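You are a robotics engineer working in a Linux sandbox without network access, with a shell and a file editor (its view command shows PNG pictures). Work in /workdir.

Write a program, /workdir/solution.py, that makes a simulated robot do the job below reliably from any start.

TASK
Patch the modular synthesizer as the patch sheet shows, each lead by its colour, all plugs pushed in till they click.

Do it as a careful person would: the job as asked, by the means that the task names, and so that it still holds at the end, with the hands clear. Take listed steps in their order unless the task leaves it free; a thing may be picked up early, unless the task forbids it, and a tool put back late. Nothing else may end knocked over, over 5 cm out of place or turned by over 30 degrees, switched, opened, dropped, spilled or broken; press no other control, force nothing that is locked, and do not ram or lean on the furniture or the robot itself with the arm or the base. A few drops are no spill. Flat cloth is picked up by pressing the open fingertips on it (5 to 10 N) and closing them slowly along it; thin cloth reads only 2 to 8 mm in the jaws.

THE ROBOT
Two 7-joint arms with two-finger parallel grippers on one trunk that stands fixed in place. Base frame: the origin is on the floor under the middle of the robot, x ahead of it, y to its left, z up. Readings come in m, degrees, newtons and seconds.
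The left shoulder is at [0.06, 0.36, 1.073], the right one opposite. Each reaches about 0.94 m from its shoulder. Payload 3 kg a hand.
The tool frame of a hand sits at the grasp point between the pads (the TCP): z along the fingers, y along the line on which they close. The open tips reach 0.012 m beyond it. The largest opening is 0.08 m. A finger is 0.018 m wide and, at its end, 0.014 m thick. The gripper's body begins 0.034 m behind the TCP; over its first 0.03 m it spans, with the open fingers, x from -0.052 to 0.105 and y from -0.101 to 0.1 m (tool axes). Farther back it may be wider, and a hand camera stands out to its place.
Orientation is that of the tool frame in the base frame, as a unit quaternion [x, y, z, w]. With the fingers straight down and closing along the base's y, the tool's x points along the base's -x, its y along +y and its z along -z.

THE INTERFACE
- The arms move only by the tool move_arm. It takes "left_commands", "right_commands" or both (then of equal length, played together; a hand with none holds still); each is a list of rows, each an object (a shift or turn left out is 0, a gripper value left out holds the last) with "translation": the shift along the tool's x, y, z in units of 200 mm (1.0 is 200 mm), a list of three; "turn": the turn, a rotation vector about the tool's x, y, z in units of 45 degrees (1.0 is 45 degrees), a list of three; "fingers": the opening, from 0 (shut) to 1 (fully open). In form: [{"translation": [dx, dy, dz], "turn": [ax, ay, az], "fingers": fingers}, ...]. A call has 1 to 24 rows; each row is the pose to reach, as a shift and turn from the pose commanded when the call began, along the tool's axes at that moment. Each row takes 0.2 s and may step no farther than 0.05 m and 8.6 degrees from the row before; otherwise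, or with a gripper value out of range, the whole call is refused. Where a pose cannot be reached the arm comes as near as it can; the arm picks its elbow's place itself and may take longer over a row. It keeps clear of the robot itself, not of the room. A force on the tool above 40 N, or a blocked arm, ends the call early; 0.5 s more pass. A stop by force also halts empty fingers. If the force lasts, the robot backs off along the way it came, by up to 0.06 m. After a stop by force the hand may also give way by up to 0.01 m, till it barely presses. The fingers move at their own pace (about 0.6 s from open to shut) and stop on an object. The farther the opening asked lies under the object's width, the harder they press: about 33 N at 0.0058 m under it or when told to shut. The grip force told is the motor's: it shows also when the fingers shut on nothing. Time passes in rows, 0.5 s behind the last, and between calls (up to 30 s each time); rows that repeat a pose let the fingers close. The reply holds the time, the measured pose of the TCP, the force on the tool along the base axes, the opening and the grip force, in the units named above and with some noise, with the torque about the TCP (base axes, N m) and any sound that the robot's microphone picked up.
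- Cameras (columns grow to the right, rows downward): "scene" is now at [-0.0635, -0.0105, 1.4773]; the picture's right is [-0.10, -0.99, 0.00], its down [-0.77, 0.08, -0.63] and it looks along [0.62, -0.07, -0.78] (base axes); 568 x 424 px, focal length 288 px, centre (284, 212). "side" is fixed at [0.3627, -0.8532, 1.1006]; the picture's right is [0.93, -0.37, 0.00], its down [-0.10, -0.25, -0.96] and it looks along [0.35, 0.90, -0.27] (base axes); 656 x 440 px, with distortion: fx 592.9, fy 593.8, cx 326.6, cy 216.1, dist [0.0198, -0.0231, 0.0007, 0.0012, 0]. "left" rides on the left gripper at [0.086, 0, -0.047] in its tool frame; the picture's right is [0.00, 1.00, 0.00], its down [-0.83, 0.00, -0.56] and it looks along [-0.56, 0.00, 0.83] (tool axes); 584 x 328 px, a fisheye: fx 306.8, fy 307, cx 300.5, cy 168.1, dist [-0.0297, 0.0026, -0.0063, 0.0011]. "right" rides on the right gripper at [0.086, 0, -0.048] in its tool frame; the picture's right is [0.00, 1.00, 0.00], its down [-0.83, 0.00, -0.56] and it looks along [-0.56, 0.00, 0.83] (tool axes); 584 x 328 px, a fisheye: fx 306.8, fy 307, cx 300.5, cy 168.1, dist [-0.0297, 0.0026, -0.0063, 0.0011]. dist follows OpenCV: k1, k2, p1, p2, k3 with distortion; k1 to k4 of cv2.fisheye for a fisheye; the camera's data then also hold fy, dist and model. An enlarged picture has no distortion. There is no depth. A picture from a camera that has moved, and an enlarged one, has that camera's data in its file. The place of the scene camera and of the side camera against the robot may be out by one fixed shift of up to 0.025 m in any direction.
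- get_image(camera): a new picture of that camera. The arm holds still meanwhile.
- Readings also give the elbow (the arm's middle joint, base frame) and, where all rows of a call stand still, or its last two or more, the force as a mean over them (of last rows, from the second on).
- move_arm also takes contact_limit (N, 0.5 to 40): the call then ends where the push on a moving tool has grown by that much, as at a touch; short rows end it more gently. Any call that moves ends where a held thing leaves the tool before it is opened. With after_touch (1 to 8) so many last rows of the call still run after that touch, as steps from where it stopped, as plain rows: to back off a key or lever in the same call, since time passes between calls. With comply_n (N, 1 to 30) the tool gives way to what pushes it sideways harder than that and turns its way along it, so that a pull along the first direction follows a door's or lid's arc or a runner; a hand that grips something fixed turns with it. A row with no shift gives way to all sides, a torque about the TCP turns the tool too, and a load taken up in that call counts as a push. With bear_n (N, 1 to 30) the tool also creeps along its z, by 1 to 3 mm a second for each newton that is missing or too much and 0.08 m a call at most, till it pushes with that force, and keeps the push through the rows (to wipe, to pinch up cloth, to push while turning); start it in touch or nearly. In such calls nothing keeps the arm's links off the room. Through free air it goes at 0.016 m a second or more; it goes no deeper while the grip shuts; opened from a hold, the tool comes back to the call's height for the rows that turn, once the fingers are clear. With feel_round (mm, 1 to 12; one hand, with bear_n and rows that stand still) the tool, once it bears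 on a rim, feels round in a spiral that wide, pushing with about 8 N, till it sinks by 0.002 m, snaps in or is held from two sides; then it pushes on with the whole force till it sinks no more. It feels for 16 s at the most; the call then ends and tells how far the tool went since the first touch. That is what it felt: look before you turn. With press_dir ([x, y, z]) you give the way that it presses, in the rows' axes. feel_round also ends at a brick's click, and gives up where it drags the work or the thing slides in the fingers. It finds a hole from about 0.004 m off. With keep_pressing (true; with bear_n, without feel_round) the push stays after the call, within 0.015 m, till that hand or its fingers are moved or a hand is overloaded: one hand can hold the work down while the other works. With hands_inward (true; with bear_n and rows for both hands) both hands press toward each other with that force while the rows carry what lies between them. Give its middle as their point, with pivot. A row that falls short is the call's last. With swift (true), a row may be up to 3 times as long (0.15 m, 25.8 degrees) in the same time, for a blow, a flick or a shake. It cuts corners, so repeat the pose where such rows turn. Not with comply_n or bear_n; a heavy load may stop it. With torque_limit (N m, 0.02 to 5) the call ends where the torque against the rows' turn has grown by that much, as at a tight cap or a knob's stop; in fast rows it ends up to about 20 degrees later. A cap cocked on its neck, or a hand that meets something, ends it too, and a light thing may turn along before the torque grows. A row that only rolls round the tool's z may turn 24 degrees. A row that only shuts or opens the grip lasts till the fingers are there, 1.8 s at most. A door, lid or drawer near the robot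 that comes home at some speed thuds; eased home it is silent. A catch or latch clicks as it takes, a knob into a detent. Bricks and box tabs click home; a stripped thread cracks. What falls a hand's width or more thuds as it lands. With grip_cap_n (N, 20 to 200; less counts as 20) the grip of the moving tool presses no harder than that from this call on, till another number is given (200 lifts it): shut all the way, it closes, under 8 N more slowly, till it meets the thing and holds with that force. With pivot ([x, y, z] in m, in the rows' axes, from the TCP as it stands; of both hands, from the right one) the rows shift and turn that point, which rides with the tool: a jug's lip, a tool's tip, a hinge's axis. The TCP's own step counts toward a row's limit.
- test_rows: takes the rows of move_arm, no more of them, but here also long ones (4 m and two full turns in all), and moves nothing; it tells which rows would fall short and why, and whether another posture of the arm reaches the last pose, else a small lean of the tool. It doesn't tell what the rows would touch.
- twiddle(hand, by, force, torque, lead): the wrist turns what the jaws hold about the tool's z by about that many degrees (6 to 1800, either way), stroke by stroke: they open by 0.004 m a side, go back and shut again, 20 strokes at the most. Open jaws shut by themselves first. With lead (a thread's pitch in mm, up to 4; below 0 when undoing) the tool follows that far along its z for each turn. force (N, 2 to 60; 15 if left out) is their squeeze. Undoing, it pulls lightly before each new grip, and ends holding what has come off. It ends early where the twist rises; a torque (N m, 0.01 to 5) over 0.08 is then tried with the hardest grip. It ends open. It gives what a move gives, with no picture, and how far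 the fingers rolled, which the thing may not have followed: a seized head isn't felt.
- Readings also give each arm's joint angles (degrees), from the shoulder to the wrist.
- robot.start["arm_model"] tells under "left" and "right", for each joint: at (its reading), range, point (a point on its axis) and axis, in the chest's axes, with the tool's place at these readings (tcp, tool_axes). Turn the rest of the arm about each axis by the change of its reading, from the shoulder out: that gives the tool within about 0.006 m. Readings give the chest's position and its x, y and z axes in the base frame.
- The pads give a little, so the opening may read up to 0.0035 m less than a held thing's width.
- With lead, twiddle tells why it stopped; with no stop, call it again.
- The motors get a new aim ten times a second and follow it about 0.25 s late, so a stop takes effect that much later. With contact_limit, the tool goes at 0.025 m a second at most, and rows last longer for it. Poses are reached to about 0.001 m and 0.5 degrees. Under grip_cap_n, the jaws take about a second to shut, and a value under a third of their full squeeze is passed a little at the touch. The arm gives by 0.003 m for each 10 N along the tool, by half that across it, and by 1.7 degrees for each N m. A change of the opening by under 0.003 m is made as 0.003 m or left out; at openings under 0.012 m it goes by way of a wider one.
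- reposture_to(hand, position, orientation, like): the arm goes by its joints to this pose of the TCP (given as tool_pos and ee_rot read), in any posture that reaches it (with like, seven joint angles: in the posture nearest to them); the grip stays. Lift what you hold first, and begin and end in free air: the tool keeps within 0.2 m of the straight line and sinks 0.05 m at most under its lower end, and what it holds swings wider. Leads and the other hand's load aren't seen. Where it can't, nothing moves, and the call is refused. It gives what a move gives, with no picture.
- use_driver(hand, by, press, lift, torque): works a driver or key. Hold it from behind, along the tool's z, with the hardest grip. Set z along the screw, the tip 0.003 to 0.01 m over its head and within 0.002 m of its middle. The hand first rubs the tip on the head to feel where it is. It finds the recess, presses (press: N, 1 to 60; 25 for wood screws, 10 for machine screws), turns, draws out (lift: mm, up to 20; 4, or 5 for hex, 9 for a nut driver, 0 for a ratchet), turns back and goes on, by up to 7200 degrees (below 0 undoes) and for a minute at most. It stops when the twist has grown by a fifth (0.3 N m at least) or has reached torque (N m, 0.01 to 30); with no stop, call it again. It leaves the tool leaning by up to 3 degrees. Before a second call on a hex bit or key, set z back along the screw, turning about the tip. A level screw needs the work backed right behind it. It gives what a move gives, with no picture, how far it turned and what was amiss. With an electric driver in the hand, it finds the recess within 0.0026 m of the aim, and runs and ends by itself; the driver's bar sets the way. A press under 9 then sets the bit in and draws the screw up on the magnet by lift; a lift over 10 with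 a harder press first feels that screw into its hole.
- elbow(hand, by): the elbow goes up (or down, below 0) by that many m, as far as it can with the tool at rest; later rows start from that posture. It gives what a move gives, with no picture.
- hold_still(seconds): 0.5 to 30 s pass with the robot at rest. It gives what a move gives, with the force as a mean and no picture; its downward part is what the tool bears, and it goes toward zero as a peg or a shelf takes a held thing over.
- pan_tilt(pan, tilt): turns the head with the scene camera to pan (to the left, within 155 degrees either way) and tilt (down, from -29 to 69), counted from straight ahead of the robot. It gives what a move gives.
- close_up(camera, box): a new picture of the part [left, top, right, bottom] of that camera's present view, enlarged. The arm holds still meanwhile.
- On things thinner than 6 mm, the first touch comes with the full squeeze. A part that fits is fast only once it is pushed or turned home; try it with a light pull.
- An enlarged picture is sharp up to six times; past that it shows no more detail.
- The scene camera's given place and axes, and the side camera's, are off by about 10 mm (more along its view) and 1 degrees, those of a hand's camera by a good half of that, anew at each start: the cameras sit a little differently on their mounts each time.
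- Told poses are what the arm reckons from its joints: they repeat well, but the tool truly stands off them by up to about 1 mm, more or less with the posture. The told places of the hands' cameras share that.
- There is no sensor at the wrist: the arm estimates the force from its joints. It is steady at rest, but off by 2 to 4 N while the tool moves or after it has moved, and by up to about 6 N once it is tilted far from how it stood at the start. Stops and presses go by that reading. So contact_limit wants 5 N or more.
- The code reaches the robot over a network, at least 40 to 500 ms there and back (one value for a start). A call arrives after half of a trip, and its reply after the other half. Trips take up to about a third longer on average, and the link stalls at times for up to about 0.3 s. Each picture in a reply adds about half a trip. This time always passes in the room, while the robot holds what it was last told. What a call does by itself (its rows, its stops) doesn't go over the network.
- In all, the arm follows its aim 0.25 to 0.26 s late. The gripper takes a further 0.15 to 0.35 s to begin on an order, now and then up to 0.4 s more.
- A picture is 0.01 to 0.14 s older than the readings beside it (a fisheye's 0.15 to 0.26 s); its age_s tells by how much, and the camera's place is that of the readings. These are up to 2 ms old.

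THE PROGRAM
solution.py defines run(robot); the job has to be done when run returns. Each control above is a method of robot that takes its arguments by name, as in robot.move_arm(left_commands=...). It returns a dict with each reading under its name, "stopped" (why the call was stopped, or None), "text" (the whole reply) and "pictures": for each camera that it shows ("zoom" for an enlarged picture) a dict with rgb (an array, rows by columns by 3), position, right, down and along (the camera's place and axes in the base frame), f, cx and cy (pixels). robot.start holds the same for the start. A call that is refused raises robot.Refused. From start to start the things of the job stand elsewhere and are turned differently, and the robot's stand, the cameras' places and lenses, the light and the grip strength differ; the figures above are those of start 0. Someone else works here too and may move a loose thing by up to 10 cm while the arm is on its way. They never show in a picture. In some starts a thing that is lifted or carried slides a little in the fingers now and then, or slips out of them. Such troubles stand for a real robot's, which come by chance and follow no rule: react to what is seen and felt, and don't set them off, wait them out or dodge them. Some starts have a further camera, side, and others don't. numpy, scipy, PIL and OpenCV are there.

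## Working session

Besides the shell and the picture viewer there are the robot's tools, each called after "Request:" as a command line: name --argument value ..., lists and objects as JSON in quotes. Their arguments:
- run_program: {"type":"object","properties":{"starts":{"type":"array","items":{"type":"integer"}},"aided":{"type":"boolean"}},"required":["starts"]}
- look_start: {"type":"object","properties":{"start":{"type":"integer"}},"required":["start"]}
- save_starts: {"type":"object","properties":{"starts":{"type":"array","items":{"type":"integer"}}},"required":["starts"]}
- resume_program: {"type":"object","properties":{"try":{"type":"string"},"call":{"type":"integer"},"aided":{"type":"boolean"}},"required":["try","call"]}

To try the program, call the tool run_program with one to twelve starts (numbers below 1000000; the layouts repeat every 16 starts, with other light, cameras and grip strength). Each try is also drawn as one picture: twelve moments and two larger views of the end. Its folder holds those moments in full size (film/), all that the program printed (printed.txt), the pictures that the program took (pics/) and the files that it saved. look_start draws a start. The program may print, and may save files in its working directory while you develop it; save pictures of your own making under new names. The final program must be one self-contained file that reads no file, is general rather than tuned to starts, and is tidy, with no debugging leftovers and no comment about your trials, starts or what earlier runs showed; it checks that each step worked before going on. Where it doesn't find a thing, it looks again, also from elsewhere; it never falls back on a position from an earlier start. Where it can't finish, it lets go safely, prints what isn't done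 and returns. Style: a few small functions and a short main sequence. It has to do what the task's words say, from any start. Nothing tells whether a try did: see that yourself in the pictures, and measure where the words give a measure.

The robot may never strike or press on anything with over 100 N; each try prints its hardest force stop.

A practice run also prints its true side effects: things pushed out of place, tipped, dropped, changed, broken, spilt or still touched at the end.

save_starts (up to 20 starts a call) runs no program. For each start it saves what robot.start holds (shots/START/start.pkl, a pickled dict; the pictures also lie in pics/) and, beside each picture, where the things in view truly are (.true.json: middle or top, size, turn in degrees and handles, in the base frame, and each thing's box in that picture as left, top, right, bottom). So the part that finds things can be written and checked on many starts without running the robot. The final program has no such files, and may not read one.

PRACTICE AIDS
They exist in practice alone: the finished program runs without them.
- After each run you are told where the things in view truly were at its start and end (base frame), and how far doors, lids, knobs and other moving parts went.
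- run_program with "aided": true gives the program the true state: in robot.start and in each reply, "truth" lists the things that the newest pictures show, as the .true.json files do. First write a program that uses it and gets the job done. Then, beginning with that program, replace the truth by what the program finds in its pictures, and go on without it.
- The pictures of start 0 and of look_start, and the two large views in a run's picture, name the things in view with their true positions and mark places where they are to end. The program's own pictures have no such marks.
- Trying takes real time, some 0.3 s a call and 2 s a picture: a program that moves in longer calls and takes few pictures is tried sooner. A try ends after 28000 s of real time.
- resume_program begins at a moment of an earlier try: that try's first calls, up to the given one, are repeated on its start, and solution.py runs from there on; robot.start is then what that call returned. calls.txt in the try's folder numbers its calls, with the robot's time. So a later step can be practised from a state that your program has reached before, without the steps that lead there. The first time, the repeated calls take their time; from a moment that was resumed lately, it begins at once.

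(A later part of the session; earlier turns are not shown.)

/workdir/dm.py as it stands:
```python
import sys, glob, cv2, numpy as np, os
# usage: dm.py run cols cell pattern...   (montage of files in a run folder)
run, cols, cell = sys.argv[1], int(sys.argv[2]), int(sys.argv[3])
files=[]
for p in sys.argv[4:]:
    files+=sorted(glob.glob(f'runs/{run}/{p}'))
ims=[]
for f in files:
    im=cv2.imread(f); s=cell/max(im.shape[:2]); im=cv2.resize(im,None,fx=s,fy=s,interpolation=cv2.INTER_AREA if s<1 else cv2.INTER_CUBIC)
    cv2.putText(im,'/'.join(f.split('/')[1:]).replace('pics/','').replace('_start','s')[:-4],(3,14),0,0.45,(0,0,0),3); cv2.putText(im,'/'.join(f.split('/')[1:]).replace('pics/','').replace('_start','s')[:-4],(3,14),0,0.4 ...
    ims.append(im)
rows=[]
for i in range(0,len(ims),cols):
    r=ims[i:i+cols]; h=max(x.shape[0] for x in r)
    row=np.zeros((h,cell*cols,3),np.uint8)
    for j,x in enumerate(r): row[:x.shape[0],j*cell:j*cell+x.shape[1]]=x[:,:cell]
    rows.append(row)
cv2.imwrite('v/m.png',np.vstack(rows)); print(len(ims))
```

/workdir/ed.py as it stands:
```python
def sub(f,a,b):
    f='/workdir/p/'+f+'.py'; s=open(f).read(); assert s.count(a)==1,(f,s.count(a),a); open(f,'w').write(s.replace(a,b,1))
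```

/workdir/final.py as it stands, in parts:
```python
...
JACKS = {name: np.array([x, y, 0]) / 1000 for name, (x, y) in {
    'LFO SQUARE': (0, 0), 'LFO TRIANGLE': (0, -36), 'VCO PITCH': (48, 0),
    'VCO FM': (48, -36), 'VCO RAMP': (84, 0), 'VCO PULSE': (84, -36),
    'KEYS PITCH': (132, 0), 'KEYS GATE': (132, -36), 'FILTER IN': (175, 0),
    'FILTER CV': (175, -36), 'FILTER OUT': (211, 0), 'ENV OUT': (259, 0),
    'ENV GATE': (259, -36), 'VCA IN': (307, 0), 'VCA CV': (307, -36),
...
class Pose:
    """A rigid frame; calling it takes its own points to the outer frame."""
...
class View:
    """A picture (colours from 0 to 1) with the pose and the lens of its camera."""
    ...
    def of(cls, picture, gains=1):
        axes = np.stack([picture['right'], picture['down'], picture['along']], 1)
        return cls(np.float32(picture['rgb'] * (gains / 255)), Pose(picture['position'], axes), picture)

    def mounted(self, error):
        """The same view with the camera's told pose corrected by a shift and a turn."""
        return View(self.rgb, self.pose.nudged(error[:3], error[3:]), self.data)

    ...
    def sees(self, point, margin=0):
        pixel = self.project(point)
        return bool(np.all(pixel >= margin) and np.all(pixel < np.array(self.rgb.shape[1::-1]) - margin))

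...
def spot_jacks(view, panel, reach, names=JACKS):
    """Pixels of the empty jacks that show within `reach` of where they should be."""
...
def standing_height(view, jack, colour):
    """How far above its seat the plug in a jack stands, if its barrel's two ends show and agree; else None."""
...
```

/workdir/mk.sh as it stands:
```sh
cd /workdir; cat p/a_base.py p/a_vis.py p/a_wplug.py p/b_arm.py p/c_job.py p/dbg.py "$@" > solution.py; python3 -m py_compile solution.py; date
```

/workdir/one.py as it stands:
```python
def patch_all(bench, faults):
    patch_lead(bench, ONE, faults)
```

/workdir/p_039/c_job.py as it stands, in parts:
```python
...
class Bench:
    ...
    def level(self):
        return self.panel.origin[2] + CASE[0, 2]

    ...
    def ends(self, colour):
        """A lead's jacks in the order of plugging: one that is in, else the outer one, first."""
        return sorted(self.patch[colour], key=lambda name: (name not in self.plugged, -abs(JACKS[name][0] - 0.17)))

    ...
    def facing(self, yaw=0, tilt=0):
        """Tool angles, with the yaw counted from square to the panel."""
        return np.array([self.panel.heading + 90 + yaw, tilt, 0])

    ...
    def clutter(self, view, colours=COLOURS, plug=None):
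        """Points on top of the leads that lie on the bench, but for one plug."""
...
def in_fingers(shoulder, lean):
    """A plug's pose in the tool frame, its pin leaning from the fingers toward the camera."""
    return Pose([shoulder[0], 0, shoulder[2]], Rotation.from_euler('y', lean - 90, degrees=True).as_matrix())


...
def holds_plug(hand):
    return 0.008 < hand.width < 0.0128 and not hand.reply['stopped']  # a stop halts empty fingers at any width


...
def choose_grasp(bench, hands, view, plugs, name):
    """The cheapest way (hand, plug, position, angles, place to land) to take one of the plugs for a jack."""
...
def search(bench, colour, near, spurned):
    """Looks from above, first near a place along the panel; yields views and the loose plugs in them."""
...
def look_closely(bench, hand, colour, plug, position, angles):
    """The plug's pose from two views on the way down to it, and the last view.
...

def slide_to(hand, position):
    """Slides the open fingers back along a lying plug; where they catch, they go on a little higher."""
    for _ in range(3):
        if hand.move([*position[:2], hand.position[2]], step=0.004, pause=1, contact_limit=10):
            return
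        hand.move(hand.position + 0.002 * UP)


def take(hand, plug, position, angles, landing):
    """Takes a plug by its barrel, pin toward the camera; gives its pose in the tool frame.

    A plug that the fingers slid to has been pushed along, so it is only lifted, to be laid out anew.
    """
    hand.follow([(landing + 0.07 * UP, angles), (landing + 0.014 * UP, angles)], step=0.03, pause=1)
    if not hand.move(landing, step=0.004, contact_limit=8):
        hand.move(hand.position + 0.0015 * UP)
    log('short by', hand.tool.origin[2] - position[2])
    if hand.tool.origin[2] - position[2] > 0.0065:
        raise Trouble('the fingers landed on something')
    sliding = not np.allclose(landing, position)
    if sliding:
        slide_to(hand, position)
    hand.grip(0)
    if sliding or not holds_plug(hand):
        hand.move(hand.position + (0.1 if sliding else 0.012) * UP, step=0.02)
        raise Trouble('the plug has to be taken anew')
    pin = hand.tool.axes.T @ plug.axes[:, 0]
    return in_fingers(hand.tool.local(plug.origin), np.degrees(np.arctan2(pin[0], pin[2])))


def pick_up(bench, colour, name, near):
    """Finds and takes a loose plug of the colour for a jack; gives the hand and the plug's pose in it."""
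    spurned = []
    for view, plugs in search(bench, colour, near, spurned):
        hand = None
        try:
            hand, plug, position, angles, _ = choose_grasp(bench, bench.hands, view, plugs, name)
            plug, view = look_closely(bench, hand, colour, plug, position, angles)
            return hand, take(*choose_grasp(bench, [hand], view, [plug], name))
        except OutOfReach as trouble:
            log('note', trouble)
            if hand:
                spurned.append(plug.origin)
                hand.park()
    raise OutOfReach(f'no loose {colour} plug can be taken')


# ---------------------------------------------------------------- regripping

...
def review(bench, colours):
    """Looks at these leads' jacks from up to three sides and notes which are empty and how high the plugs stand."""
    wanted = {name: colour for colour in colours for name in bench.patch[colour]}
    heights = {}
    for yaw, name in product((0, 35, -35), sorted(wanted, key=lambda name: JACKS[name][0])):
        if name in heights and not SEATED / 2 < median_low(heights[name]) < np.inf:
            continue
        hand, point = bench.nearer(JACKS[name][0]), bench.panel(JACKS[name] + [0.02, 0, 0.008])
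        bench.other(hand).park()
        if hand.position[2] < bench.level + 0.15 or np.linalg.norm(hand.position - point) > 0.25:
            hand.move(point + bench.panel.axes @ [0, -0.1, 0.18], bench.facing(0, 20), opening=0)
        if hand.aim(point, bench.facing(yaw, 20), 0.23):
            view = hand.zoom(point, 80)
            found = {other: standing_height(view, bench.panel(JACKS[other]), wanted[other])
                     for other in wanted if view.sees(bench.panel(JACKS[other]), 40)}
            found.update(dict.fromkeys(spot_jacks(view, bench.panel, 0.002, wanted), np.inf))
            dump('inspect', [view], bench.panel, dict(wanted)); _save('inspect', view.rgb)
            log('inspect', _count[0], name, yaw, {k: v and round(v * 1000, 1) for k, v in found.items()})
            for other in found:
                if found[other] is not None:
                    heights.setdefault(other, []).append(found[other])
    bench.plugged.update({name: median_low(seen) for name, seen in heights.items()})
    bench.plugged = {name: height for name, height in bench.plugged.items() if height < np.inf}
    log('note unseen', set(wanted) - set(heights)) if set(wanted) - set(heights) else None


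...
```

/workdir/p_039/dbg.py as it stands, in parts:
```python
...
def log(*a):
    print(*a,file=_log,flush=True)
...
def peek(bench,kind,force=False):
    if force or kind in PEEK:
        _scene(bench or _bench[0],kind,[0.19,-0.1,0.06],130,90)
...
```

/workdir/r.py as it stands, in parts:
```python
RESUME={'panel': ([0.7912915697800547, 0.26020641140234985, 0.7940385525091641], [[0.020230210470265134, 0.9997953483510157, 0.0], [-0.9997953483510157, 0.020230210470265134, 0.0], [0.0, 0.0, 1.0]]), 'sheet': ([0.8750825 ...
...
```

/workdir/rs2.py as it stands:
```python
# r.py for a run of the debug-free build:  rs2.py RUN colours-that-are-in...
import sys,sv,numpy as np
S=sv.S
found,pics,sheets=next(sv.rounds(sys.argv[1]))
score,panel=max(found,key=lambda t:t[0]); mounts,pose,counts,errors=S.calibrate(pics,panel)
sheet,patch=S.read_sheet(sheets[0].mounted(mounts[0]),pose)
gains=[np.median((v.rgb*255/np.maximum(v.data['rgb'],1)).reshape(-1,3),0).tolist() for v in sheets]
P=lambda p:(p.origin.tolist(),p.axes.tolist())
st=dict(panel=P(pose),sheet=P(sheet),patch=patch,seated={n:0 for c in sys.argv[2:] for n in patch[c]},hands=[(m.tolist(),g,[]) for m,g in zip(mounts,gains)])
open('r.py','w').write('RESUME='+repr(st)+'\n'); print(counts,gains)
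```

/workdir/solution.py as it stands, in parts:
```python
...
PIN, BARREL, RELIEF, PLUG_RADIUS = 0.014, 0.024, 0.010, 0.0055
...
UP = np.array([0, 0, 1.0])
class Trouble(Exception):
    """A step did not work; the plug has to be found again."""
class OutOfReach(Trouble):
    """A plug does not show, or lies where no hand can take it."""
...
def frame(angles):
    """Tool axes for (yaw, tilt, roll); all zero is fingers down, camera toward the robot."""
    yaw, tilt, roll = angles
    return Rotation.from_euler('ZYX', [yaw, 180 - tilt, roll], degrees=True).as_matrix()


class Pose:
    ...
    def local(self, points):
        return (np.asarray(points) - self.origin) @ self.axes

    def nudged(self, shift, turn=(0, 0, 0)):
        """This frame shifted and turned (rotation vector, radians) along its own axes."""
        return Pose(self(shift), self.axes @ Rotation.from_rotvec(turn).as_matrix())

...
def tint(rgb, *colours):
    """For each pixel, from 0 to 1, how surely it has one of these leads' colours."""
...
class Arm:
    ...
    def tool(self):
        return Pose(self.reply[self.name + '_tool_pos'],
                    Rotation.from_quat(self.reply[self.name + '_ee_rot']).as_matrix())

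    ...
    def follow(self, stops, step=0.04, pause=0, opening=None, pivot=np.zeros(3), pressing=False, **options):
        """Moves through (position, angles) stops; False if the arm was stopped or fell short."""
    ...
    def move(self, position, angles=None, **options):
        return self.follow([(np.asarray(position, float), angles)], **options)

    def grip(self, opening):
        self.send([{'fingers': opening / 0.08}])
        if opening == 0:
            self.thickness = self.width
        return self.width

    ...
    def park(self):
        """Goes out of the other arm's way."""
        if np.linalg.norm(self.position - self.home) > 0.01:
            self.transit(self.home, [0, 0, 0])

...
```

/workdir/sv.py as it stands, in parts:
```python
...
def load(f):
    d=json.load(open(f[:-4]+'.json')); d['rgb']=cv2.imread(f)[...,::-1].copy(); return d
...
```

```bash
cd /workdir && cat > gp.py <<'E'
# list zoom pictures looking at the bench with much green
import sys,glob,json,cv2,numpy as np,re
import solution as S
run=sys.argv[1]; out=[]
for f in sorted(glob.glob(f'runs/{run}/pics/*_zoom.png'),key=lambda f:int(re.findall(r'(\d+)_zoom',f)[0])):
    im=cv2.imread(f)[::4,::4,::-1].astype(np.float32)/255
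    t=S.tint(np.ascontiguousarray(im),'green').mean()
    d=json.load(open(f[:-3]+'json'))
    if t>0.01: out.append((f.split('/')[-1][:-9],round(float(t),2),np.round(d['position'],2).tolist()))
print(len(out)); print(out[:90])
E
python3 gp.py 039_start134; ls runs/039_start134/film
```

```text
394
[('636', 0.06, [0.64, -0.33, 0.94]), ('638', 0.12, [0.68, -0.32, 0.88]), ('664', 0.01, [0.58, -0.19, 0.97]), ('675', 0.04, [0.56, 0.11, 0.93]), ('677', 0.06, [0.6, 0.12, 0.88]), ('686', 0.22, [0.58, -0.05, 1.15]), ('687', 0.07, [0.49, 0.08, 1.02]), ('697', 0.2, [0.58, -0.15, 1.16]), ('698', 0.05, [0.49, 0.08, 1.02]), ('704', 0.05, [0.64, -0.17, 0.88]), ('705', 0.19, [0.64, -0.17, 0.88]), ('712', 0.19, [0.64, -0.17, 0.82]), ('720', 0.03, [0.52, -0.11, 0.95]), ('722', 0.06, [0.55, -0.08, 0.89]), ('732', 0.19, [0.62, -0.05, 0.99]), ('733', 0.06, [0.53, 0.07, 0.86]), ('742', 0.2, [0.62, -0.15, 1.01]), ('743', 0.05, [0.53, 0.07, 0.86]), ('750', 0.18, [0.64, -0.0, 0.88]), ('756', 0.18, [0.65, -0.0, 0.83]), ('763', 0.19, [0.65, -0.0, 0.83]), ('766', 0.05, [0.55, -0.02, 0.94]), ('768', 0.05, [0.55, -0.14, 0.94]), ('770', 0.05, [0.57, -0.25, 0.94]), ('773', 0.07, [0.59, -0.04, 0.94]), ('790', 0.02, [0.6, 0.07, 0.97]), ('796', 0.06, [0.55, -0.02, 0.94]), ('805', 0.07, [0.59, 0.09, 0.91]), ('807', 0.12, [0.63, 0.1, 0.86]), ('824', 0.03, [0.6, 0.07, 0.97]), ('830', 0.06, [0.55, -0.02, 0.94]), ('845', 0.06, [0.72, -0.03, 0.98]), ('847', 0.14, [0.7, 0.0, 0.92]), ('875', 0.03, [0.6, 0.07, 0.97]), ('881', 0.06, [0.55, -0.02, 0.94]), ('888', 0.31, [0.64, -0.0, 0.86]), ('893', 0.3, [0.59, -0.05, 1.16]), ('894', 0.09, [0.5, 0.17, 1.02]), ('903', 0.22, [0.58, -0.05, 1.16]), ('904', 0.08, [0.5, 0.17, 1.02]), ('911', 0.11, [0.65, -0.04, 0.88]), ('912', 0.28, [0.65, -0.04, 0.88]), ('919', 0.17, [0.65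, -0.04, 0.82]), ('952', 0.04, [0.6, 0.07, 0.97]), ('958', 0.1, [0.55, -0.02, 0.94]), ('965', 0.18, [0.64, -0.0, 0.86]), ('970', 0.18, [0.58, -0.05, 1.16]), ('971', 0.06, [0.5, 0.17, 1.02]), ('980', 0.18, [0.58, -0.06, 1.16]), ('981', 0.05, [0.5, 0.17, 1.02]), ('987', 0.08, [0.65, -0.04, 0.88]), ('988', 0.18, [0.65, -0.04, 0.88]), ('996', 0.21, [0.65, -0.04, 0.82]), ('1006', 0.06, [0.61, -0.05, 0.92]), ('1008', 0.1, [0.59, -0.02, 0.86]), ('1017', 0.19, [0.63, 0.1, 0.98]), ('1018', 0.09, [0.54, 0.2, 0.86]), ('1027', 0.31, [0.63, -0.02, 1.0]), ('1028', 0.09, [0.54, 0.2, 0.86]), ('1035', 0.07, [0.64, -0.13, 0.88]), ('1036', 0.2, [0.64, -0.13, 0.88]), ('1042', 0.3, [0.64, -0.13, 0.83]), ('1049', 0.31, [0.64, -0.13, 0.83]), ('1056', 0.32, [0.64, -0.13, 0.82]), ('1059', 0.02, [0.55, -0.02, 0.94]), ('1061', 0.08, [0.55, -0.15, 0.94]), ('1063', 0.07, [0.57, -0.25, 0.94]), ('1097', 0.03, [0.58, -0.19, 0.97]), ('1099', 0.03, [0.55, -0.02, 0.94]), ('1101', 0.08, [0.55, -0.14, 0.94]), ('1103', 0.07, [0.57, -0.25, 0.94]), ('1108', 0.21, [0.64, -0.13, 0.86]), ('1113', 0.22, [0.58, -0.15, 1.16]), ('1114', 0.08, [0.49, 0.08, 1.02]), ('1123', 0.24, [0.58, -0.15, 1.16]), ('1124', 0.07, [0.49, 0.08, 1.02]), ('1130', 0.08, [0.64, -0.17, 0.88]), ('1131', 0.21, [0.64, -0.17, 0.88]), ('1135', 0.25, [0.65, -0.17, 0.85]), ('1141', 0.26, [0.64, -0.17, 0.83]), ('1147', 0.25, [0.64, -0.17, 0.83]), ('1154', 0.26, [0.64, -0.17, 0.83]), ('1160', 0.08, [0.65, -0.19, 0.88]), ('1161', 0.21, [0.65, -0.19, 0.88]), ('1165', 0.25, [0.65, -0.19, 0.84]), ('1169', 0.23, [0.65, -0.19, 0.85]), ('1173', 0.24, [0.65, -0.19, 0.85]), ('1177', 0.24, [0.66, -0.19, 0.85]), ('1183', 0.25, [0.65, -0.19, 0.83]), ('1189', 0.22, [0.65, -0.19, 0.83])]
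00_0s.png
01_109s.png
02_291s.png
03_778s.png
04_1189s.png
05_1834s.png
06_2664s.png
07_3285s.png
08_4039s.png
09_5225s.png
10_6428s.png
11_7611s.png
```

```bash
cd /workdir && P=""; for n in 636 638 675 677 686 687 698 712 720 722 733 756 763 766 768 770 773 790 796 805 807 845 847 881; do P="$P pics/${n}_zoom.png"; done; python3 dm.py 039_start134 6 260 $P; sed -n '628,900p' runs/039_start134/calls.txt | awk '{printf "%s:%s ", $1, substr($4,1,4)}' | fold -w 4000
```

```text
24
628:repo 629:move 630:clos 631:clos 632:move 633:move 634:move 635:move 636:move 637:move 638:move 639:move 640:clos 641:clos 642:repo 643:move 644:move 645:move 646:move 647:clos 648:clos 649:move 650:move 651:move 652:move 653:move 654:move 655:clos 656:move 657:move 658:repo 659:move 660:get_ 661:test 662:move 663:clos 664:move 665:clos 666:test 667:move 668:move 669:move 670:move 671:move 672:repo 673:move 674:clos 675:clos 676:move 677:move 678:move 679:move 680:move 681:move 682:move 683:move 684:clos 685:clos 686:move 687:repo 688:move 689:move 690:move 691:clos 692:clos 693:move 694:move 695:move 696:move 697:move 698:clos 699:move 700:move 701:move 702:move 703:move 704:move 705:clos 706:move 707:move 708:clos 709:move 710:clos 711:move 712:clos 713:move 714:clos 715:move 716:move 717:move 718:move 719:move 720:move 721:move 722:move 723:get_ 724:get_ 725:move 726:get_ 727:get_ 728:repo 729:move 730:clos 731:move 732:repo 733:move 734:clos 735:move 736:clos 737:move 738:clos 739:move 740:repo 741:move 742:get_ 743:test 744:move 745:clos 746:move 747:clos 748:test 749:move 750:move 751:move 752:move 753:move 754:move 755:move 756:get_ 757:get_ 758:move 759:get_ 760:get_ 761:repo 762:move 763:clos 764:move 765:repo 766:move 767:clos 768:move 769:clos 770:move 771:clos 772:move 773:repo 774:move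 775:get_ 776:test 777:test 778:test 779:test 780:test 781:test 782:test 783:move 784:clos 785:move 786:clos 787:move 788:repo 789:repo 790:move 791:get_ 792:repo 793:repo 794:move 795:get_ 796:repo 797:move 798:get_ 799:repo 800:repo 801:move 802:get_ 803:move 804:move 805:move 806:get_ 807:get_ 808:move 809:get_ 810:get_ 811:repo 812:move 813:clos 814:move 815:repo 816:move 817:clos 818:move 819:clos 820:move 821:clos 822:move 823:move 824:move 825:move 826:clos 827:move 828:move 829:repo 830:move 831:clos 832:clos 833:move 834:move 835:move 836:move 837:move 838:move 839:move 840:move 841:clos 842:clos 843:repo 844:move 845:move 846:move 847:move 848:clos 849:clos 850:move 851:move 852:move 853:move 854:move 855:move 856:clos 857:move 858:move 859:move 860:move 861:repo 862:move 863:get_ 864:repo 865:move 866:get_ 867:repo 868:repo 869:move 870:get_ 871:repo 872:move 873:get_ 874:repo 875:repo 876:move 877:get_ 878:move 879:move 880:move 881:get_ 882:get_ 883:move 884:get_ 885:get_ 886:repo 887:move 888:clos 889:move 890:repo 891:move 892:clos 893:move 894:clos 895:move 896:clos 897:move 898:move 899:move 900:move 
```

View /workdir/v/m.png

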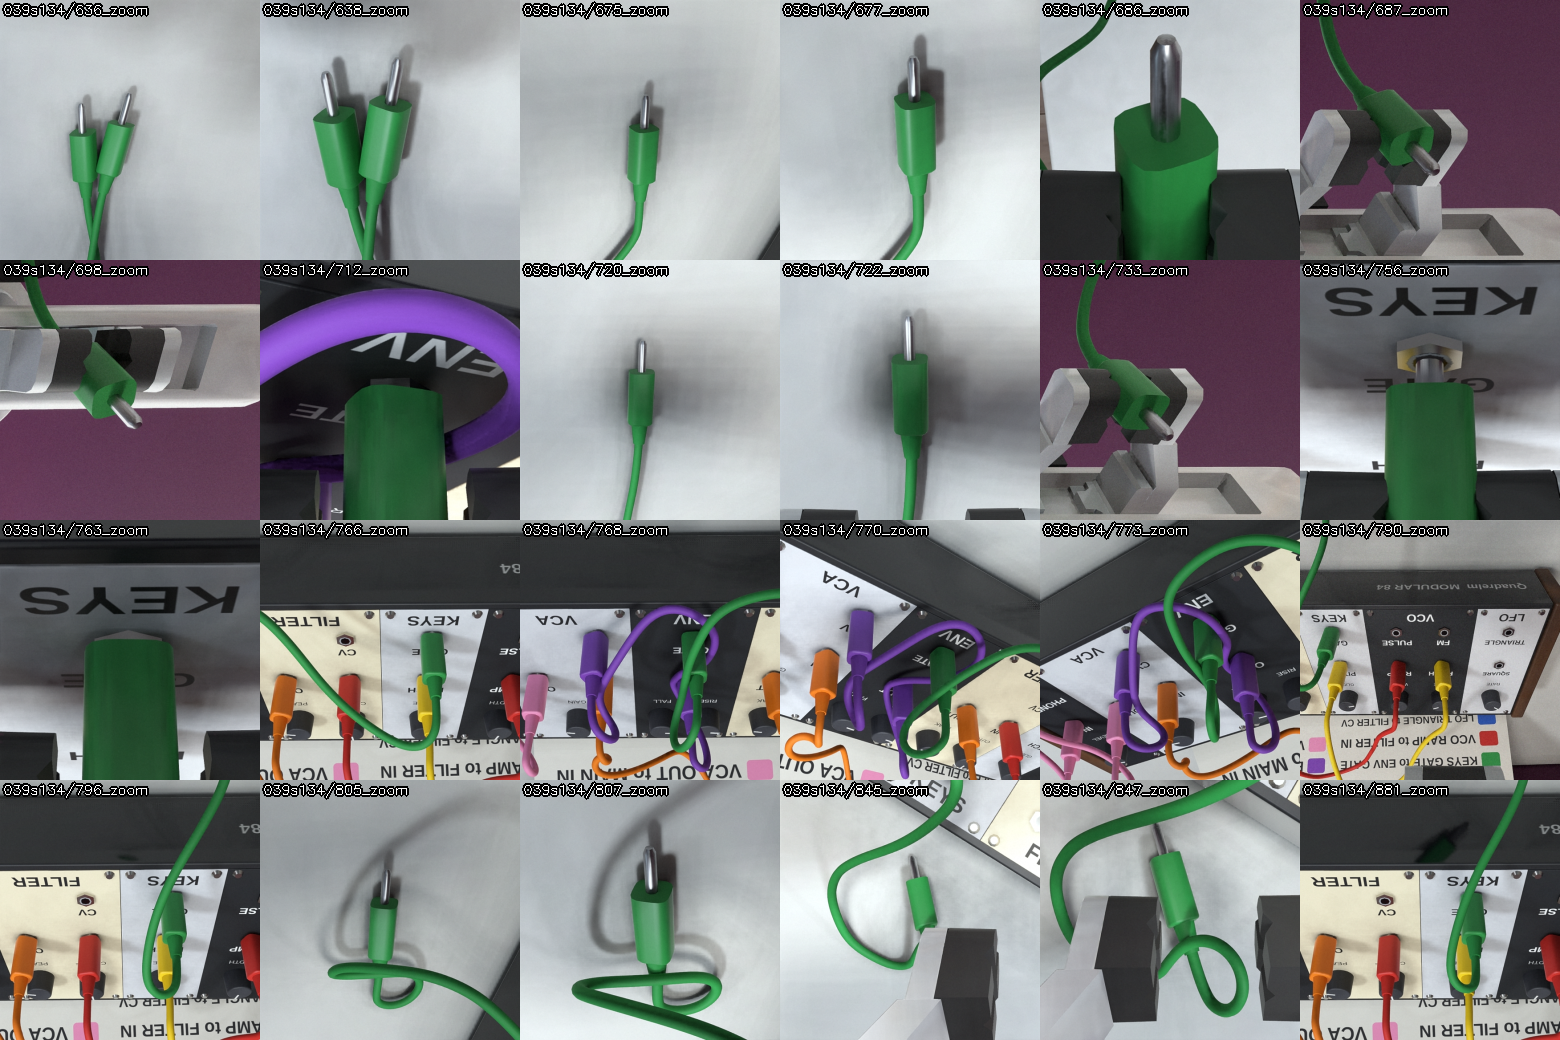

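```bash
cd /workdir && python3 dm.py 039_start134 3 520 pics/768_zoom.png pics/770_zoom.png pics/773_zoom.png pics/705_zoom.png pics/712_zoom.png 'pics/77[4-9]_zoom.png'; ls runs/039_start134/pics | grep png | grep -E '^(77|78)[0-9]_' | tr '\n' ' '; sed -n '700,730p' runs/039_start134/calls.txt | tr '\n' ';'; cat sv.py; python3 rs2.py 039_start134 red yellow orange pink purple
```

```text
5
770_zoom.png 773_zoom.png 782_left.png 783_left.png 785_right.png 786_right.png 700 1232.1 s move_arm;701 1233.3 s move_arm;702 1235.2 s move_arm;703 1236.2 s move_arm;704 1237.3 s move_arm;705 1237.4 s close_up;706 1243.1 s move_arm;707 1244.5 s move_arm;708 1244.6 s close_up;709 1246.6 s move_arm;710 1246.7 s close_up;711 1248.9 s move_arm;712 1249.0 s close_up;713 1252.1 s move_arm;714 1252.3 s close_up;715 1254.8 s move_arm;716 1260.9 s move_arm;717 1262.0 s move_arm;718 1277.8 s move_arm;719 1279.2 s move_arm;720 1280.1 s move_arm;721 1308.4 s move_arm;722 1310.6 s move_arm;723 1310.7 s get_image;724 1311.0 s get_image;725 1314.2 s move_arm;726 1314.4 s get_image;727 1314.6 s get_image;728 1317.4 s reposture_to;729 1319.6 s move_arm;730 1319.7 s close_up;# replay the survey of runs offline:  sv.py RUN...
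import sys,glob,json,cv2,numpy as np,importlib.util,os
spec=importlib.util.spec_from_file_location('S',os.environ.get('SOL','final.py')); S=importlib.util.module_from_spec(spec); spec.loader.exec_module(S)
np.set_printoptions(precision=4,suppress=True,linewidth=200)
def load(f):
    d=json.load(open(f[:-4]+'.json')); d['rgb']=cv2.imread(f)[...,::-1].copy(); return d
def rounds(run):
    fs=sorted(glob.glob(f'runs/{run}/pics/*.png'),key=lambda f:int(os.path.basename(f).split('_')[0])); fs=[f for f in fs if '/000_' not in f]
    kind=lambda f:f.split('_')[-1][:-4]; gains=[1,1]; i=0
    while i+4<len(fs) and [kind(f) for f in fs[i:i+5]]==['left','left','right','right','left'] and kind(fs[i+5])=='zoom':
        found=[]
        for h in (0,1):
            gains[h]=gains[h]*S.white_balance(S.View.of(load(fs[i+2*h]),gains[h]))
            found.append(S.find_panel(S.View.of(load(fs[i+2*h+1]),gains[h])))
        i+=4; pics=[]; sheets=[]
        for h,n in enumerate(('left','right')):
            assert kind(fs[i])==n
            sheets.append(S.View.of(load(fs[i]),gains[h])); i+=1
            while i<len(fs) and kind(fs[i])=='zoom': pics.append((h,S.View.of(load(fs[i]),gains[h]))); i+=1
        yield found,pics,sheets
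if __name__=='__main__':
  for run in sys.argv[1:]:
    for found,pics,sheets in rounds(run):
        score,panel=max(found,key=lambda t:t[0])
        mounts,pose,counts,errors=S.calibrate(pics,panel)
        print(run,[round(f[0],2) for f in found],panel.origin,round(panel.heading,1),'->',pose.origin,round(pose.heading,1),counts,np.percentile(np.abs(errors),[50,85,100]),mounts.ravel())
        for v,m in zip(sheets,mounts):
            sh,patch=S.read_sheet(v.mounted(m),pose); print('   sheet',pose.local(sh.origin),bool(patch))
[6, 9, 6, 7, 5, 9, 7, 10] [[0.9858155846595764, 0.9964157938957214, 1.0183149576187134], [1.019047737121582, 0.9953489303588867, 0.9861751794815063]]
```

View /workdir/v/m.png

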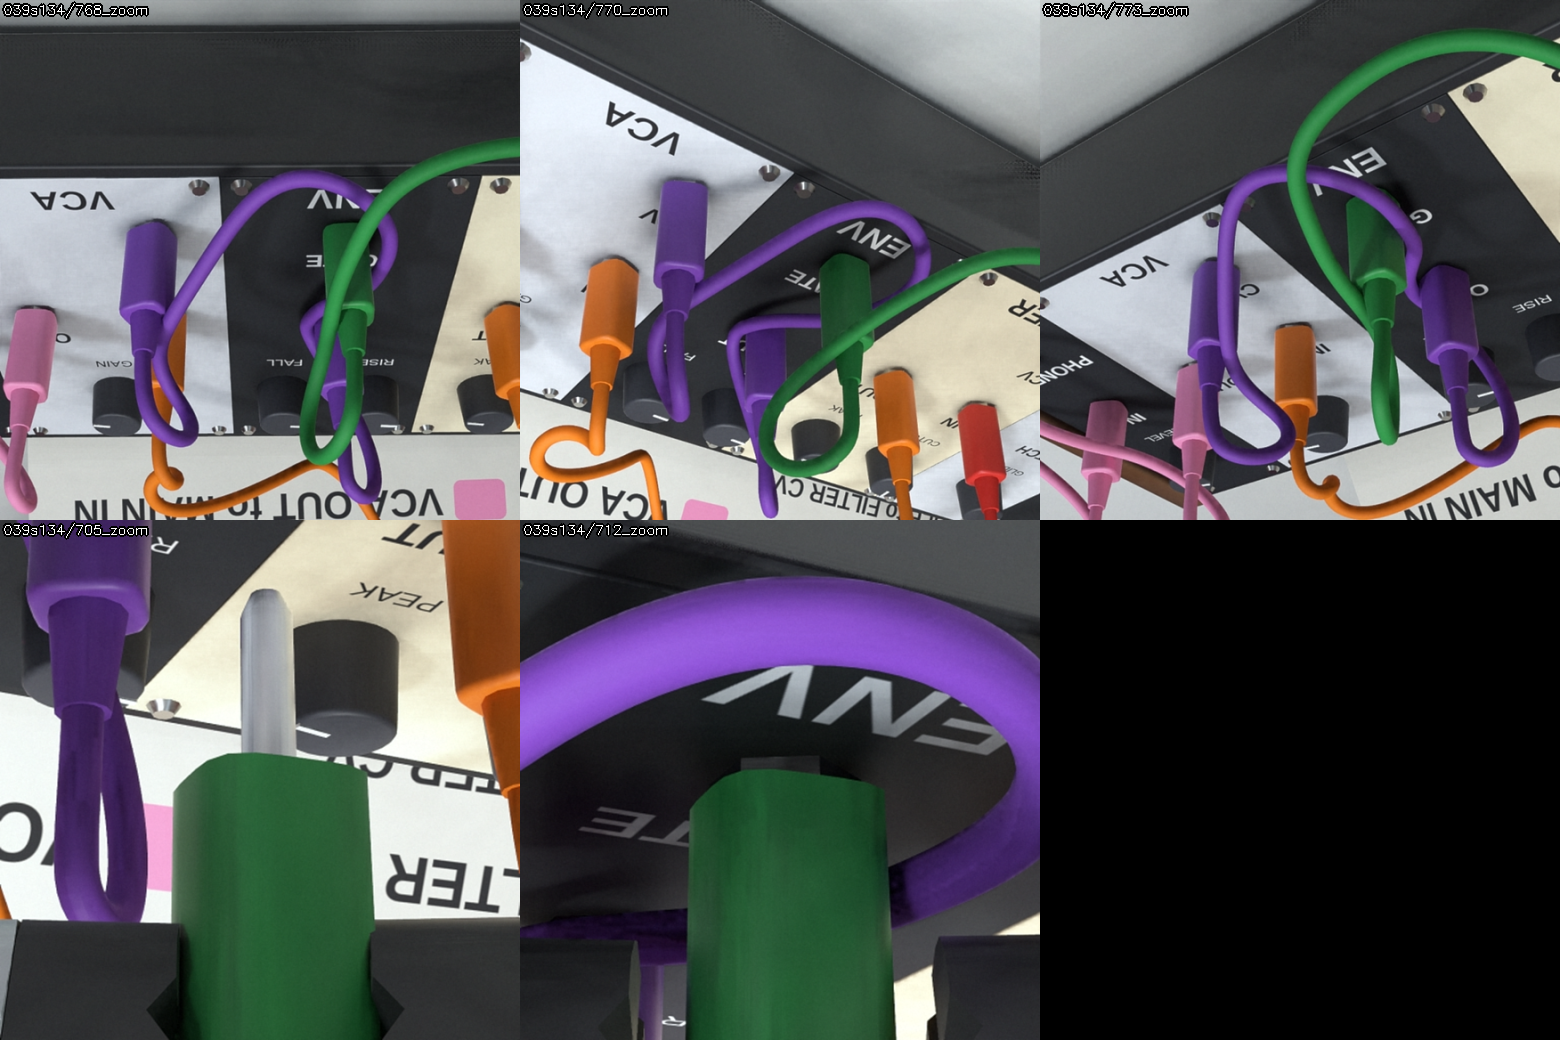

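```bash
cd /workdir && cat > t134.py <<'E'
import sv,numpy as np
S=sv.S
exec(open('r.py').read())
panel=S.Pose(*RESUME['panel'])
import json
for n in (766,768,770,773):
    d=sv.load(f'runs/039_start134/pics/{n}_zoom.png')
    for h,(m,g,_) in enumerate(RESUME['hands']):
        v=S.View.of(d,np.array(g)).mounted(np.array(m))
        print(n,h,{k:S.standing_height(v,panel(S.JACKS[k]),'green') for k in ('ENV GATE','KEYS GATE') if v.sees(panel(S.JACKS[k]),40)},len(S.spot_jacks(v,panel,0.002)))
E
python3 t134.py; cat rv.py; ls *.py | tr '\n' ' '
```

```text
766 0 {'KEYS GATE': None} 0
766 1 {'KEYS GATE': np.float64(-0.00019999999999999998)} 1
768 0 {'ENV GATE': None} 0
768 1 {'ENV GATE': None} 0
770 0 {'ENV GATE': None} 0
770 1 {'ENV GATE': None} 0
773 0 {'ENV GATE': None} 0
773 1 {'ENV GATE': np.float64(0.005600000000000002)} 0
import sys,glob,re,numpy as np
allv=[]
for d in sorted(glob.glob('runs/'+sys.argv[1])):
    L=open(d+'/log.txt').read().split('\n')
    idx=[i for i,l in enumerate(L) if l.startswith('===== review all')]
    if not idx: continue
    H={}
    for l in L[idx[-1]:]:
        if l.startswith('inspect'):
            for k,v in eval(l[l.index('{'):].replace('np.float64','').replace('inf','99')).items():
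                H.setdefault(k,[])
                if v is not None: H[k].append(v)
    n=sum(l.startswith('inspect') for l in L[idx[-1]:])
    allv+=[x for v in H.values() for x in v]
    print(d[5:],n,'views',{k:v for k,v in H.items() if not v or max(v)>1.1},'single',sum(len(v)==1 for v in H.values()))
print(len(allv),np.percentile(allv,[0,1,10,50,90,97,99,100]))
ba0.py dev.py dm.py dv.py e.py e1.py e10.py e11.py e2.py e3.py e4.py e5.py e6.py e7.py e8.py e9.py ed.py f_new.py f_old.py fin.py final.py fp.py ft.py gp.py hq.py hv.py jq.py kin.py last.py lib0.py lib1.py mont.py one.py pt.py r.py rs.py rs2.py rv.py sd.py side0.py sol_keep.py solution.py sp.py sp2.py sp3.py sv.py sv2.py sv3.py t1.py t10.py t11.py t12.py t13.py t134.py t14.py t15.py t16.py t2.py t3.py t4.py t5.py t6.py t7.py t8.py t9.py x.py 
```

```bash
cd /workdir && cat > gp.py <<'E'
import sys,glob,json,cv2,numpy as np,re
import solution as S
run=sys.argv[1]; out=[]
for f in sorted(glob.glob(f'runs/{run}/pics/*_zoom.png'),key=lambda f:int(re.findall(r'(\d+)_zoom',f)[0])):
    n=int(re.findall(r'(\d+)_zoom',f)[0])
    if n<880: continue
    d=json.load(open(f[:-3]+'json'))
    p,a=np.array(d['position']),np.array(d['along'])
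    hit=p+a*(0.745-p[2])/a[2]
    if p[2]<0.9 and hit[0]<0.71 and a[2]<0:
        im=cv2.imread(f)[::4,::4,::-1].astype(np.float32)/255
        t=S.tint(np.ascontiguousarray(im),'green').mean()
        if 0.02<t and (im.mean()>0.45): out.append(n)
print(*out)
E
L=$(python3 gp.py 039_start134); echo $L; P=""; for n in $(echo $L | tr ' ' '\n' | head -18); do P="$P pics/${n}_zoom.png"; done; python3 dm.py 039_start134 6 250 $P; grep -h "===== high" runs/0[23]*/log.txt | wc -l; grep "===== high" runs/0[23]*/log.txt | cut -c1-120
```

```text
1008 1273 1283 1294 1336 1346 1368 1506 1516 1539 1567 1577 1589 1608 1636 1646 1661 1671 1699 1709 1723 1757 1767 1781 1814 1825 1846 1874 1884 1899 1909 1937 1947 1958 1976 2005 2015 2026 2044 2072 2082 2104 2132 2142 2156 2190 2200 2221 2249 2259 2297 2325 2335 2357 2385 2395 2417 2445 2455 2476 2504 2514 2536 2564 2574 2588 2598 2626 2636 2659 2687 2697 2718 2746 2756 2770 2780 2809 2819 2833 2843 2871 2881 2902 2930 2940 2962 2990 3000 3021 3049 3059 3070 3113 3123 3144 3172 3182 3196 3206 3234 3244 3266 3294 3304 3325 3353 3363 3377 3387 3415 3425 3436 3478 3488 3509 3537 3547 3558 3576 3604 3614 3636 3664 3674 3688 3721 3731 3742 3760 3788 3798 3821 3849 3859 3870 3888 3916 3926 3947 3975 3985 4006 4035 4045 4066
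18
0
```

View /workdir/v/m.png

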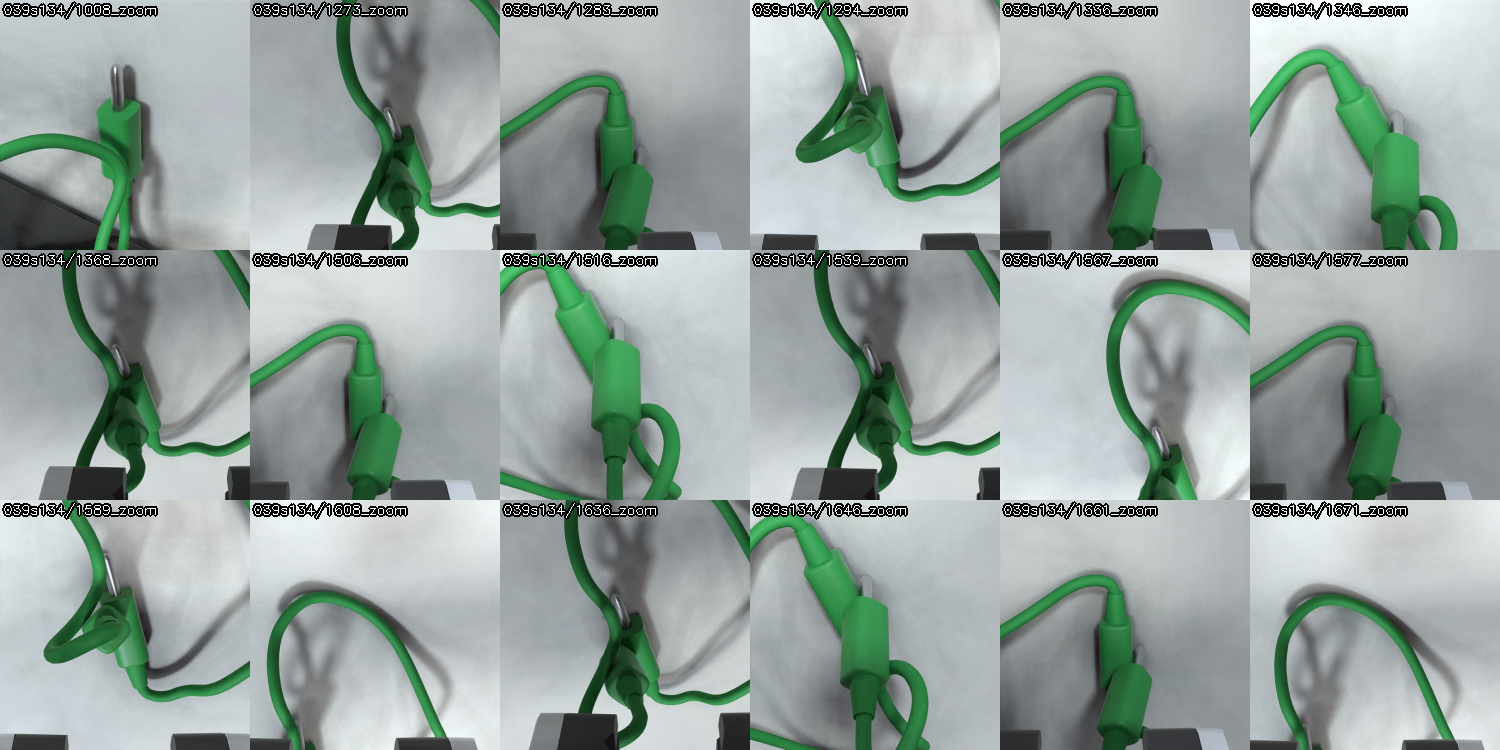

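```bash
cd /workdir && python3 - <<'E'
from ed import sub
s=open('p/c_job.py').read()
a=s.index('def take('); b=s.index('# ---------------------------------------------------------------- regripping')
s=s[:a]+'''def take(hand, plug, position, angles, landing):
    """Takes a plug by its barrel, pin toward the camera; gives its pose in the tool frame.

    A plug that the fingers slid to has been pushed along, so it is only lifted, to be laid out anew.
    """
    land(hand, landing, angles)
    sliding = not np.allclose(landing, position)
    if sliding:
        slide_to(hand, position)
    hand.grip(0)
    if sliding or not holds_plug(hand):
        hand.move(hand.position + (0.1 if sliding else 0.012) * UP, step=0.02)
        raise Trouble('the plug has to be taken anew')
    pin = hand.tool.axes.T @ plug.axes[:, 0]
    return in_fingers(hand.tool.local(plug.origin), np.degrees(np.arctan2(pin[0], pin[2])))


def cable_stretches(points, plug):
    """A few poses on the cable some way from a plug, other ones each time; they are taken as a barrel would be."""
    distances, stretches = np.linalg.norm(points - plug.origin, axis=1), []
    for point in np.random.permutation(points[(distances > 0.045) & (distances < 0.12)])[:4]:
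        near = points[np.linalg.norm(points - point, axis=1) < 0.015]
        x, y = np.linalg.svd(near[:, :2] - near[:, :2].mean(0))[2][0]
        stretches += [Pose.level(near.mean(0), np.degrees(np.arctan2(y, x)) + turn).nudged([BARREL / 2, 0, 0])
                      for turn in (0, 180)]
    return stretches


def lay_out(bench, colour, name, view, plug):
    """Lifts a lead that lies in a heap by its cable and trails it down in front of the synthesizer."""
    stretches = cable_stretches(bench.clutter(view, [colour]), plug)
    hand, _, position, angles, _ = choose_grasp(bench, bench.hands, view, stretches, name)
    hand.move(position + 0.13 * UP, angles, opening=0.024)
    land(hand, position, angles)
    log('note cable'); peek(bench, 'cable', True)
    if hand.grip(0) > 0.001:
        high, low = (bench.panel([bench.ahead + x * hand.side, -0.17, z]) for x, z in ((0.08, 0.12), (-0.08, -0.03)))
        hand.follow([(hand.position + 0.15 * UP, None), (high, bench.facing(0, -15)), (low, None)],
                    step=0.02, contact_limit=12)


def pick_up(bench, colour, name, near):
    """Finds and takes a loose plug of the colour for a jack; gives the hand and the plug's pose in it."""
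    spurned, sightings = [], []
    for view, plugs in search(bench, colour, near, spurned):
        sightings.append((view, plugs[0]))
        hand = None
        try:
            hand, plug, position, angles, _ = choose_grasp(bench, bench.hands, view, plugs, name)
            plug, view = look_closely(bench, hand, colour, plug, position, angles)
            return hand, take(*choose_grasp(bench, [hand], view, [plug], name))
        except OutOfReach as trouble:
            log('note', trouble)
            if hand:
                spurned.append(plug.origin)
                hand.park()
    if sightings and bench.ends(colour)[0] not in bench.plugged:
        lay_out(bench, colour, name, *sightings[0])
    raise OutOfReach(f'no loose {colour} plug can be taken')


'''+s[b:]
open('p/c_job.py','w').write(s)
sub('c_job','''def slide_to(hand, position):''','''def land(hand, position, angles):
    """Lowers the open fingers to the bench."""
    hand.follow([(position + 0.07 * UP, angles), (position + 0.014 * UP, angles)], step=0.03, pause=1)
    if not hand.move(position, step=0.004, contact_limit=8):
        hand.move(hand.position + 0.0015 * UP)
    log('short by', hand.tool.origin[2] - position[2])
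    if hand.tool.origin[2] - position[2] > 0.0065:
        raise Trouble('the fingers landed on something')


def slide_to(hand, position):''')
sub('c_job','''from up to three sides and notes''','''from several sides and notes''')
sub('c_job','''product((0, 35, -35), sorted(wanted''','''product((0, 35, -35, 18, -18), sorted(wanted''')
sub('c_job','''    bench.plugged.update({name: median_low(seen) for name, seen in heights.items()})
''','''    for name, seen in heights.items():
        if name in bench.plugged and max(seen) < np.inf:
            seen.append(bench.plugged[name])  # one odd look does not outweigh a click
        bench.plugged[name] = median_low(seen)
''')
E
python3 rs2.py 039_start134 red yellow orange pink purple; echo "ONE='green'" >> r.py; sh mk.sh x.py r.py one.py; python3 -m py_compile solution.py; awk '$1>1150 && $1<1260 {printf "%s:%s:%s ", $1, int($2), substr($4,1,4)}' runs/039_start134/calls.txt; ls runs/039_start134/pics | grep png | sort -n | awk -F_ '$1>1185 && $1<1300' | tr '\n' ' '
```

```text
[6, 9, 6, 7, 5, 9, 7, 10] [[0.9858155846595764, 0.9964157938957214, 1.0183149576187134], [1.019047737121582, 0.9953489303588867, 0.9861751794815063]]
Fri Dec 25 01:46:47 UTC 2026
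1151:2098:move 1152:2099:move 1153:2099:clos 1154:2100:move 1155:2101:move 1156:2102:move 1157:2103:clos 1158:2104:move 1159:2105:move 1160:2106:move 1161:2106:clos 1162:2108:move 1163:2109:move 1164:2110:move 1165:2110:clos 1166:2112:move 1167:2113:move 1168:2114:move 1169:2114:clos 1170:2115:move 1171:2117:move 1172:2118:move 1173:2120:move 1174:2120:clos 1175:2136:move 1176:2138:move 1177:2139:move 1178:2167:move 1179:2169:move 1180:2169:get_ 1181:2169:get_ 1182:2172:move 1183:2172:get_ 1184:2172:get_ 1185:2175:repo 1186:2177:move 1187:2177:clos 1188:2179:move 1189:2181:repo 1190:2184:move 1191:2185:clos 1192:2187:move 1193:2187:clos 1194:2189:move 1195:2189:clos 1196:2190:move 1197:2192:repo 1198:2193:move 1199:2193:get_ 1200:2203:test 1201:2206:move 1202:2207:clos 1203:2209:move 1204:2209:clos 1205:2211:move 1206:2215:repo 1207:2218:repo 1208:2220:move 1209:2220:get_ 1210:2225:test 1211:2229:move 1212:2229:clos 1213:2231:move 1214:2231:clos 1215:2234:move 1216:2236:repo 1217:2238:repo 1218:2239:move 1219:2239:get_ 1220:2247:repo 1221:2247:test 1222:2250:move 1223:2250:clos 1224:2253:move 1225:2253:clos 1226:2255:move 1227:2259:repo 1228:2261:repo 1229:2263:move 1230:2263:get_ 1231:2271:repo 1232:2271:test 1233:2276:move 1234:2277:move 1235:2280:repo 1236:2282:repo 1237:2283:move 1238:2284:get_ 1239:2286:move 1240:2296:move 1241:2298:move 1242:2298:get_ 1243:2298:get_ 1244:2302:move 1245:2302:get_ 1246:2302:get_ 1247:2304:repo 1248:2306:move 1249:2307:clos 1250:2308:move 1251:2310:repo 1252:2313:move 1253:2313:clos 1254:2315:move 1255:2315:clos 1256:2317:move 1257:2318:clos 1258:2319:move 1259:2320:repo 1189_zoom.png 1195_zoom.png 1201_zoom.png 1202_zoom.png 1205_zoom.png 1209_zoom.png 1213_zoom.png 1217_zoom.png 1221_zoom.png 1225_zoom.png 1229_zoom.png 1233_zoom.png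 1237_zoom.png 1242_zoom.png 1249_left.png 1250_left.png 1252_right.png 1253_right.png 1256_zoom.png 1260_zoom.png 1262_zoom.png 1264_zoom.png 1268_right.png 1271_zoom.png 1273_zoom.png 1278_right.png 1281_zoom.png 1283_zoom.png 1288_left.png 1292_zoom.png 1294_zoom.png 1299_left.png 
```

Request:
resume_program --try "039_start134" --call 1196

```text
start 134: the program ran to its end; ended at 3116 s after 458 calls; force stops 1, the hardest at 40 N; side effects: none; picture: runs/040_start134/film.png
truly, at the start (base frame, m): yellow patch lead middle [0.686, 0.357, 0.743]; yellow plug middle [0.734, 0.274, 0.745], turned -23.0 degrees; yellow plug middle [0.692, 0.261, 0.745], turned -123.0 degrees; green patch lead middle [0.738, -0.486, 0.756]; green plug middle [0.686, -0.406, 0.746], turned 27.0 degrees; green plug middle [0.735, -0.394, 0.747], turned 5.0 degrees; red patch lead middle [0.901, 0.316, 0.743]; red plug middle [0.885, 0.222, 0.745], turned -163.0 degrees; red plug middle [0.844, 0.239, 0.745], turned -163.0 degrees; blue patch lead middle [0.597, 0.282, 0.743]; blue plug middle [0.651, 0.202, 0.745], turned -119.0 degrees; blue plug middle [0.609, 0.187, 0.745], turned -19.0 degrees; orange patch lead middle [0.621, -0.338, 0.743]; orange plug middle [0.591, -0.247, 0.745], turned 50.0 degrees; orange plug middle [0.635, -0.243, 0.745], turned 45.0 degrees; purple patch lead middle [0.59, -0.177, 0.743]
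truly, at the end (base frame, m): yellow patch lead middle [0.833, 0.021, 0.85]; yellow plug middle [0.779, -0.011, 0.804], turned -7.0 degrees; yellow plug middle [0.783, 0.073, 0.804], turned -22.0 degrees; green patch lead middle [0.695, -0.123, 0.776]; green plug middle [0.663, -0.098, 0.748], turned 114.0 degrees; green plug middle [0.735, -0.136, 0.804], turned -95.0 degrees; red patch lead middle [0.83, -0.018, 0.842]; red plug middle [0.776, -0.054, 0.804], turned 10.0 degrees; red plug middle [0.781, 0.037, 0.804], turned -21.0 degrees; blue patch lead middle [0.597, 0.281, 0.743]; blue plug middle [0.65, 0.202, 0.745], turned -19.0 degrees; blue plug middle [0.609, 0.187, 0.745], turned -119.0 degrees; orange patch lead middle [0.815, -0.134, 0.833]; orange plug middle [0.768, -0.186, 0.804], turned -22.0 degrees; orange plug middle [0.774, -0.09, 0.804], turned 147.0 degrees; purple patch lead middle [0.685, -0.193, 0.796]
Not done: blue to LFO TRIANGLE, blue to FILTER CV, green to KEYS GATE, purple to ENV OUT
```

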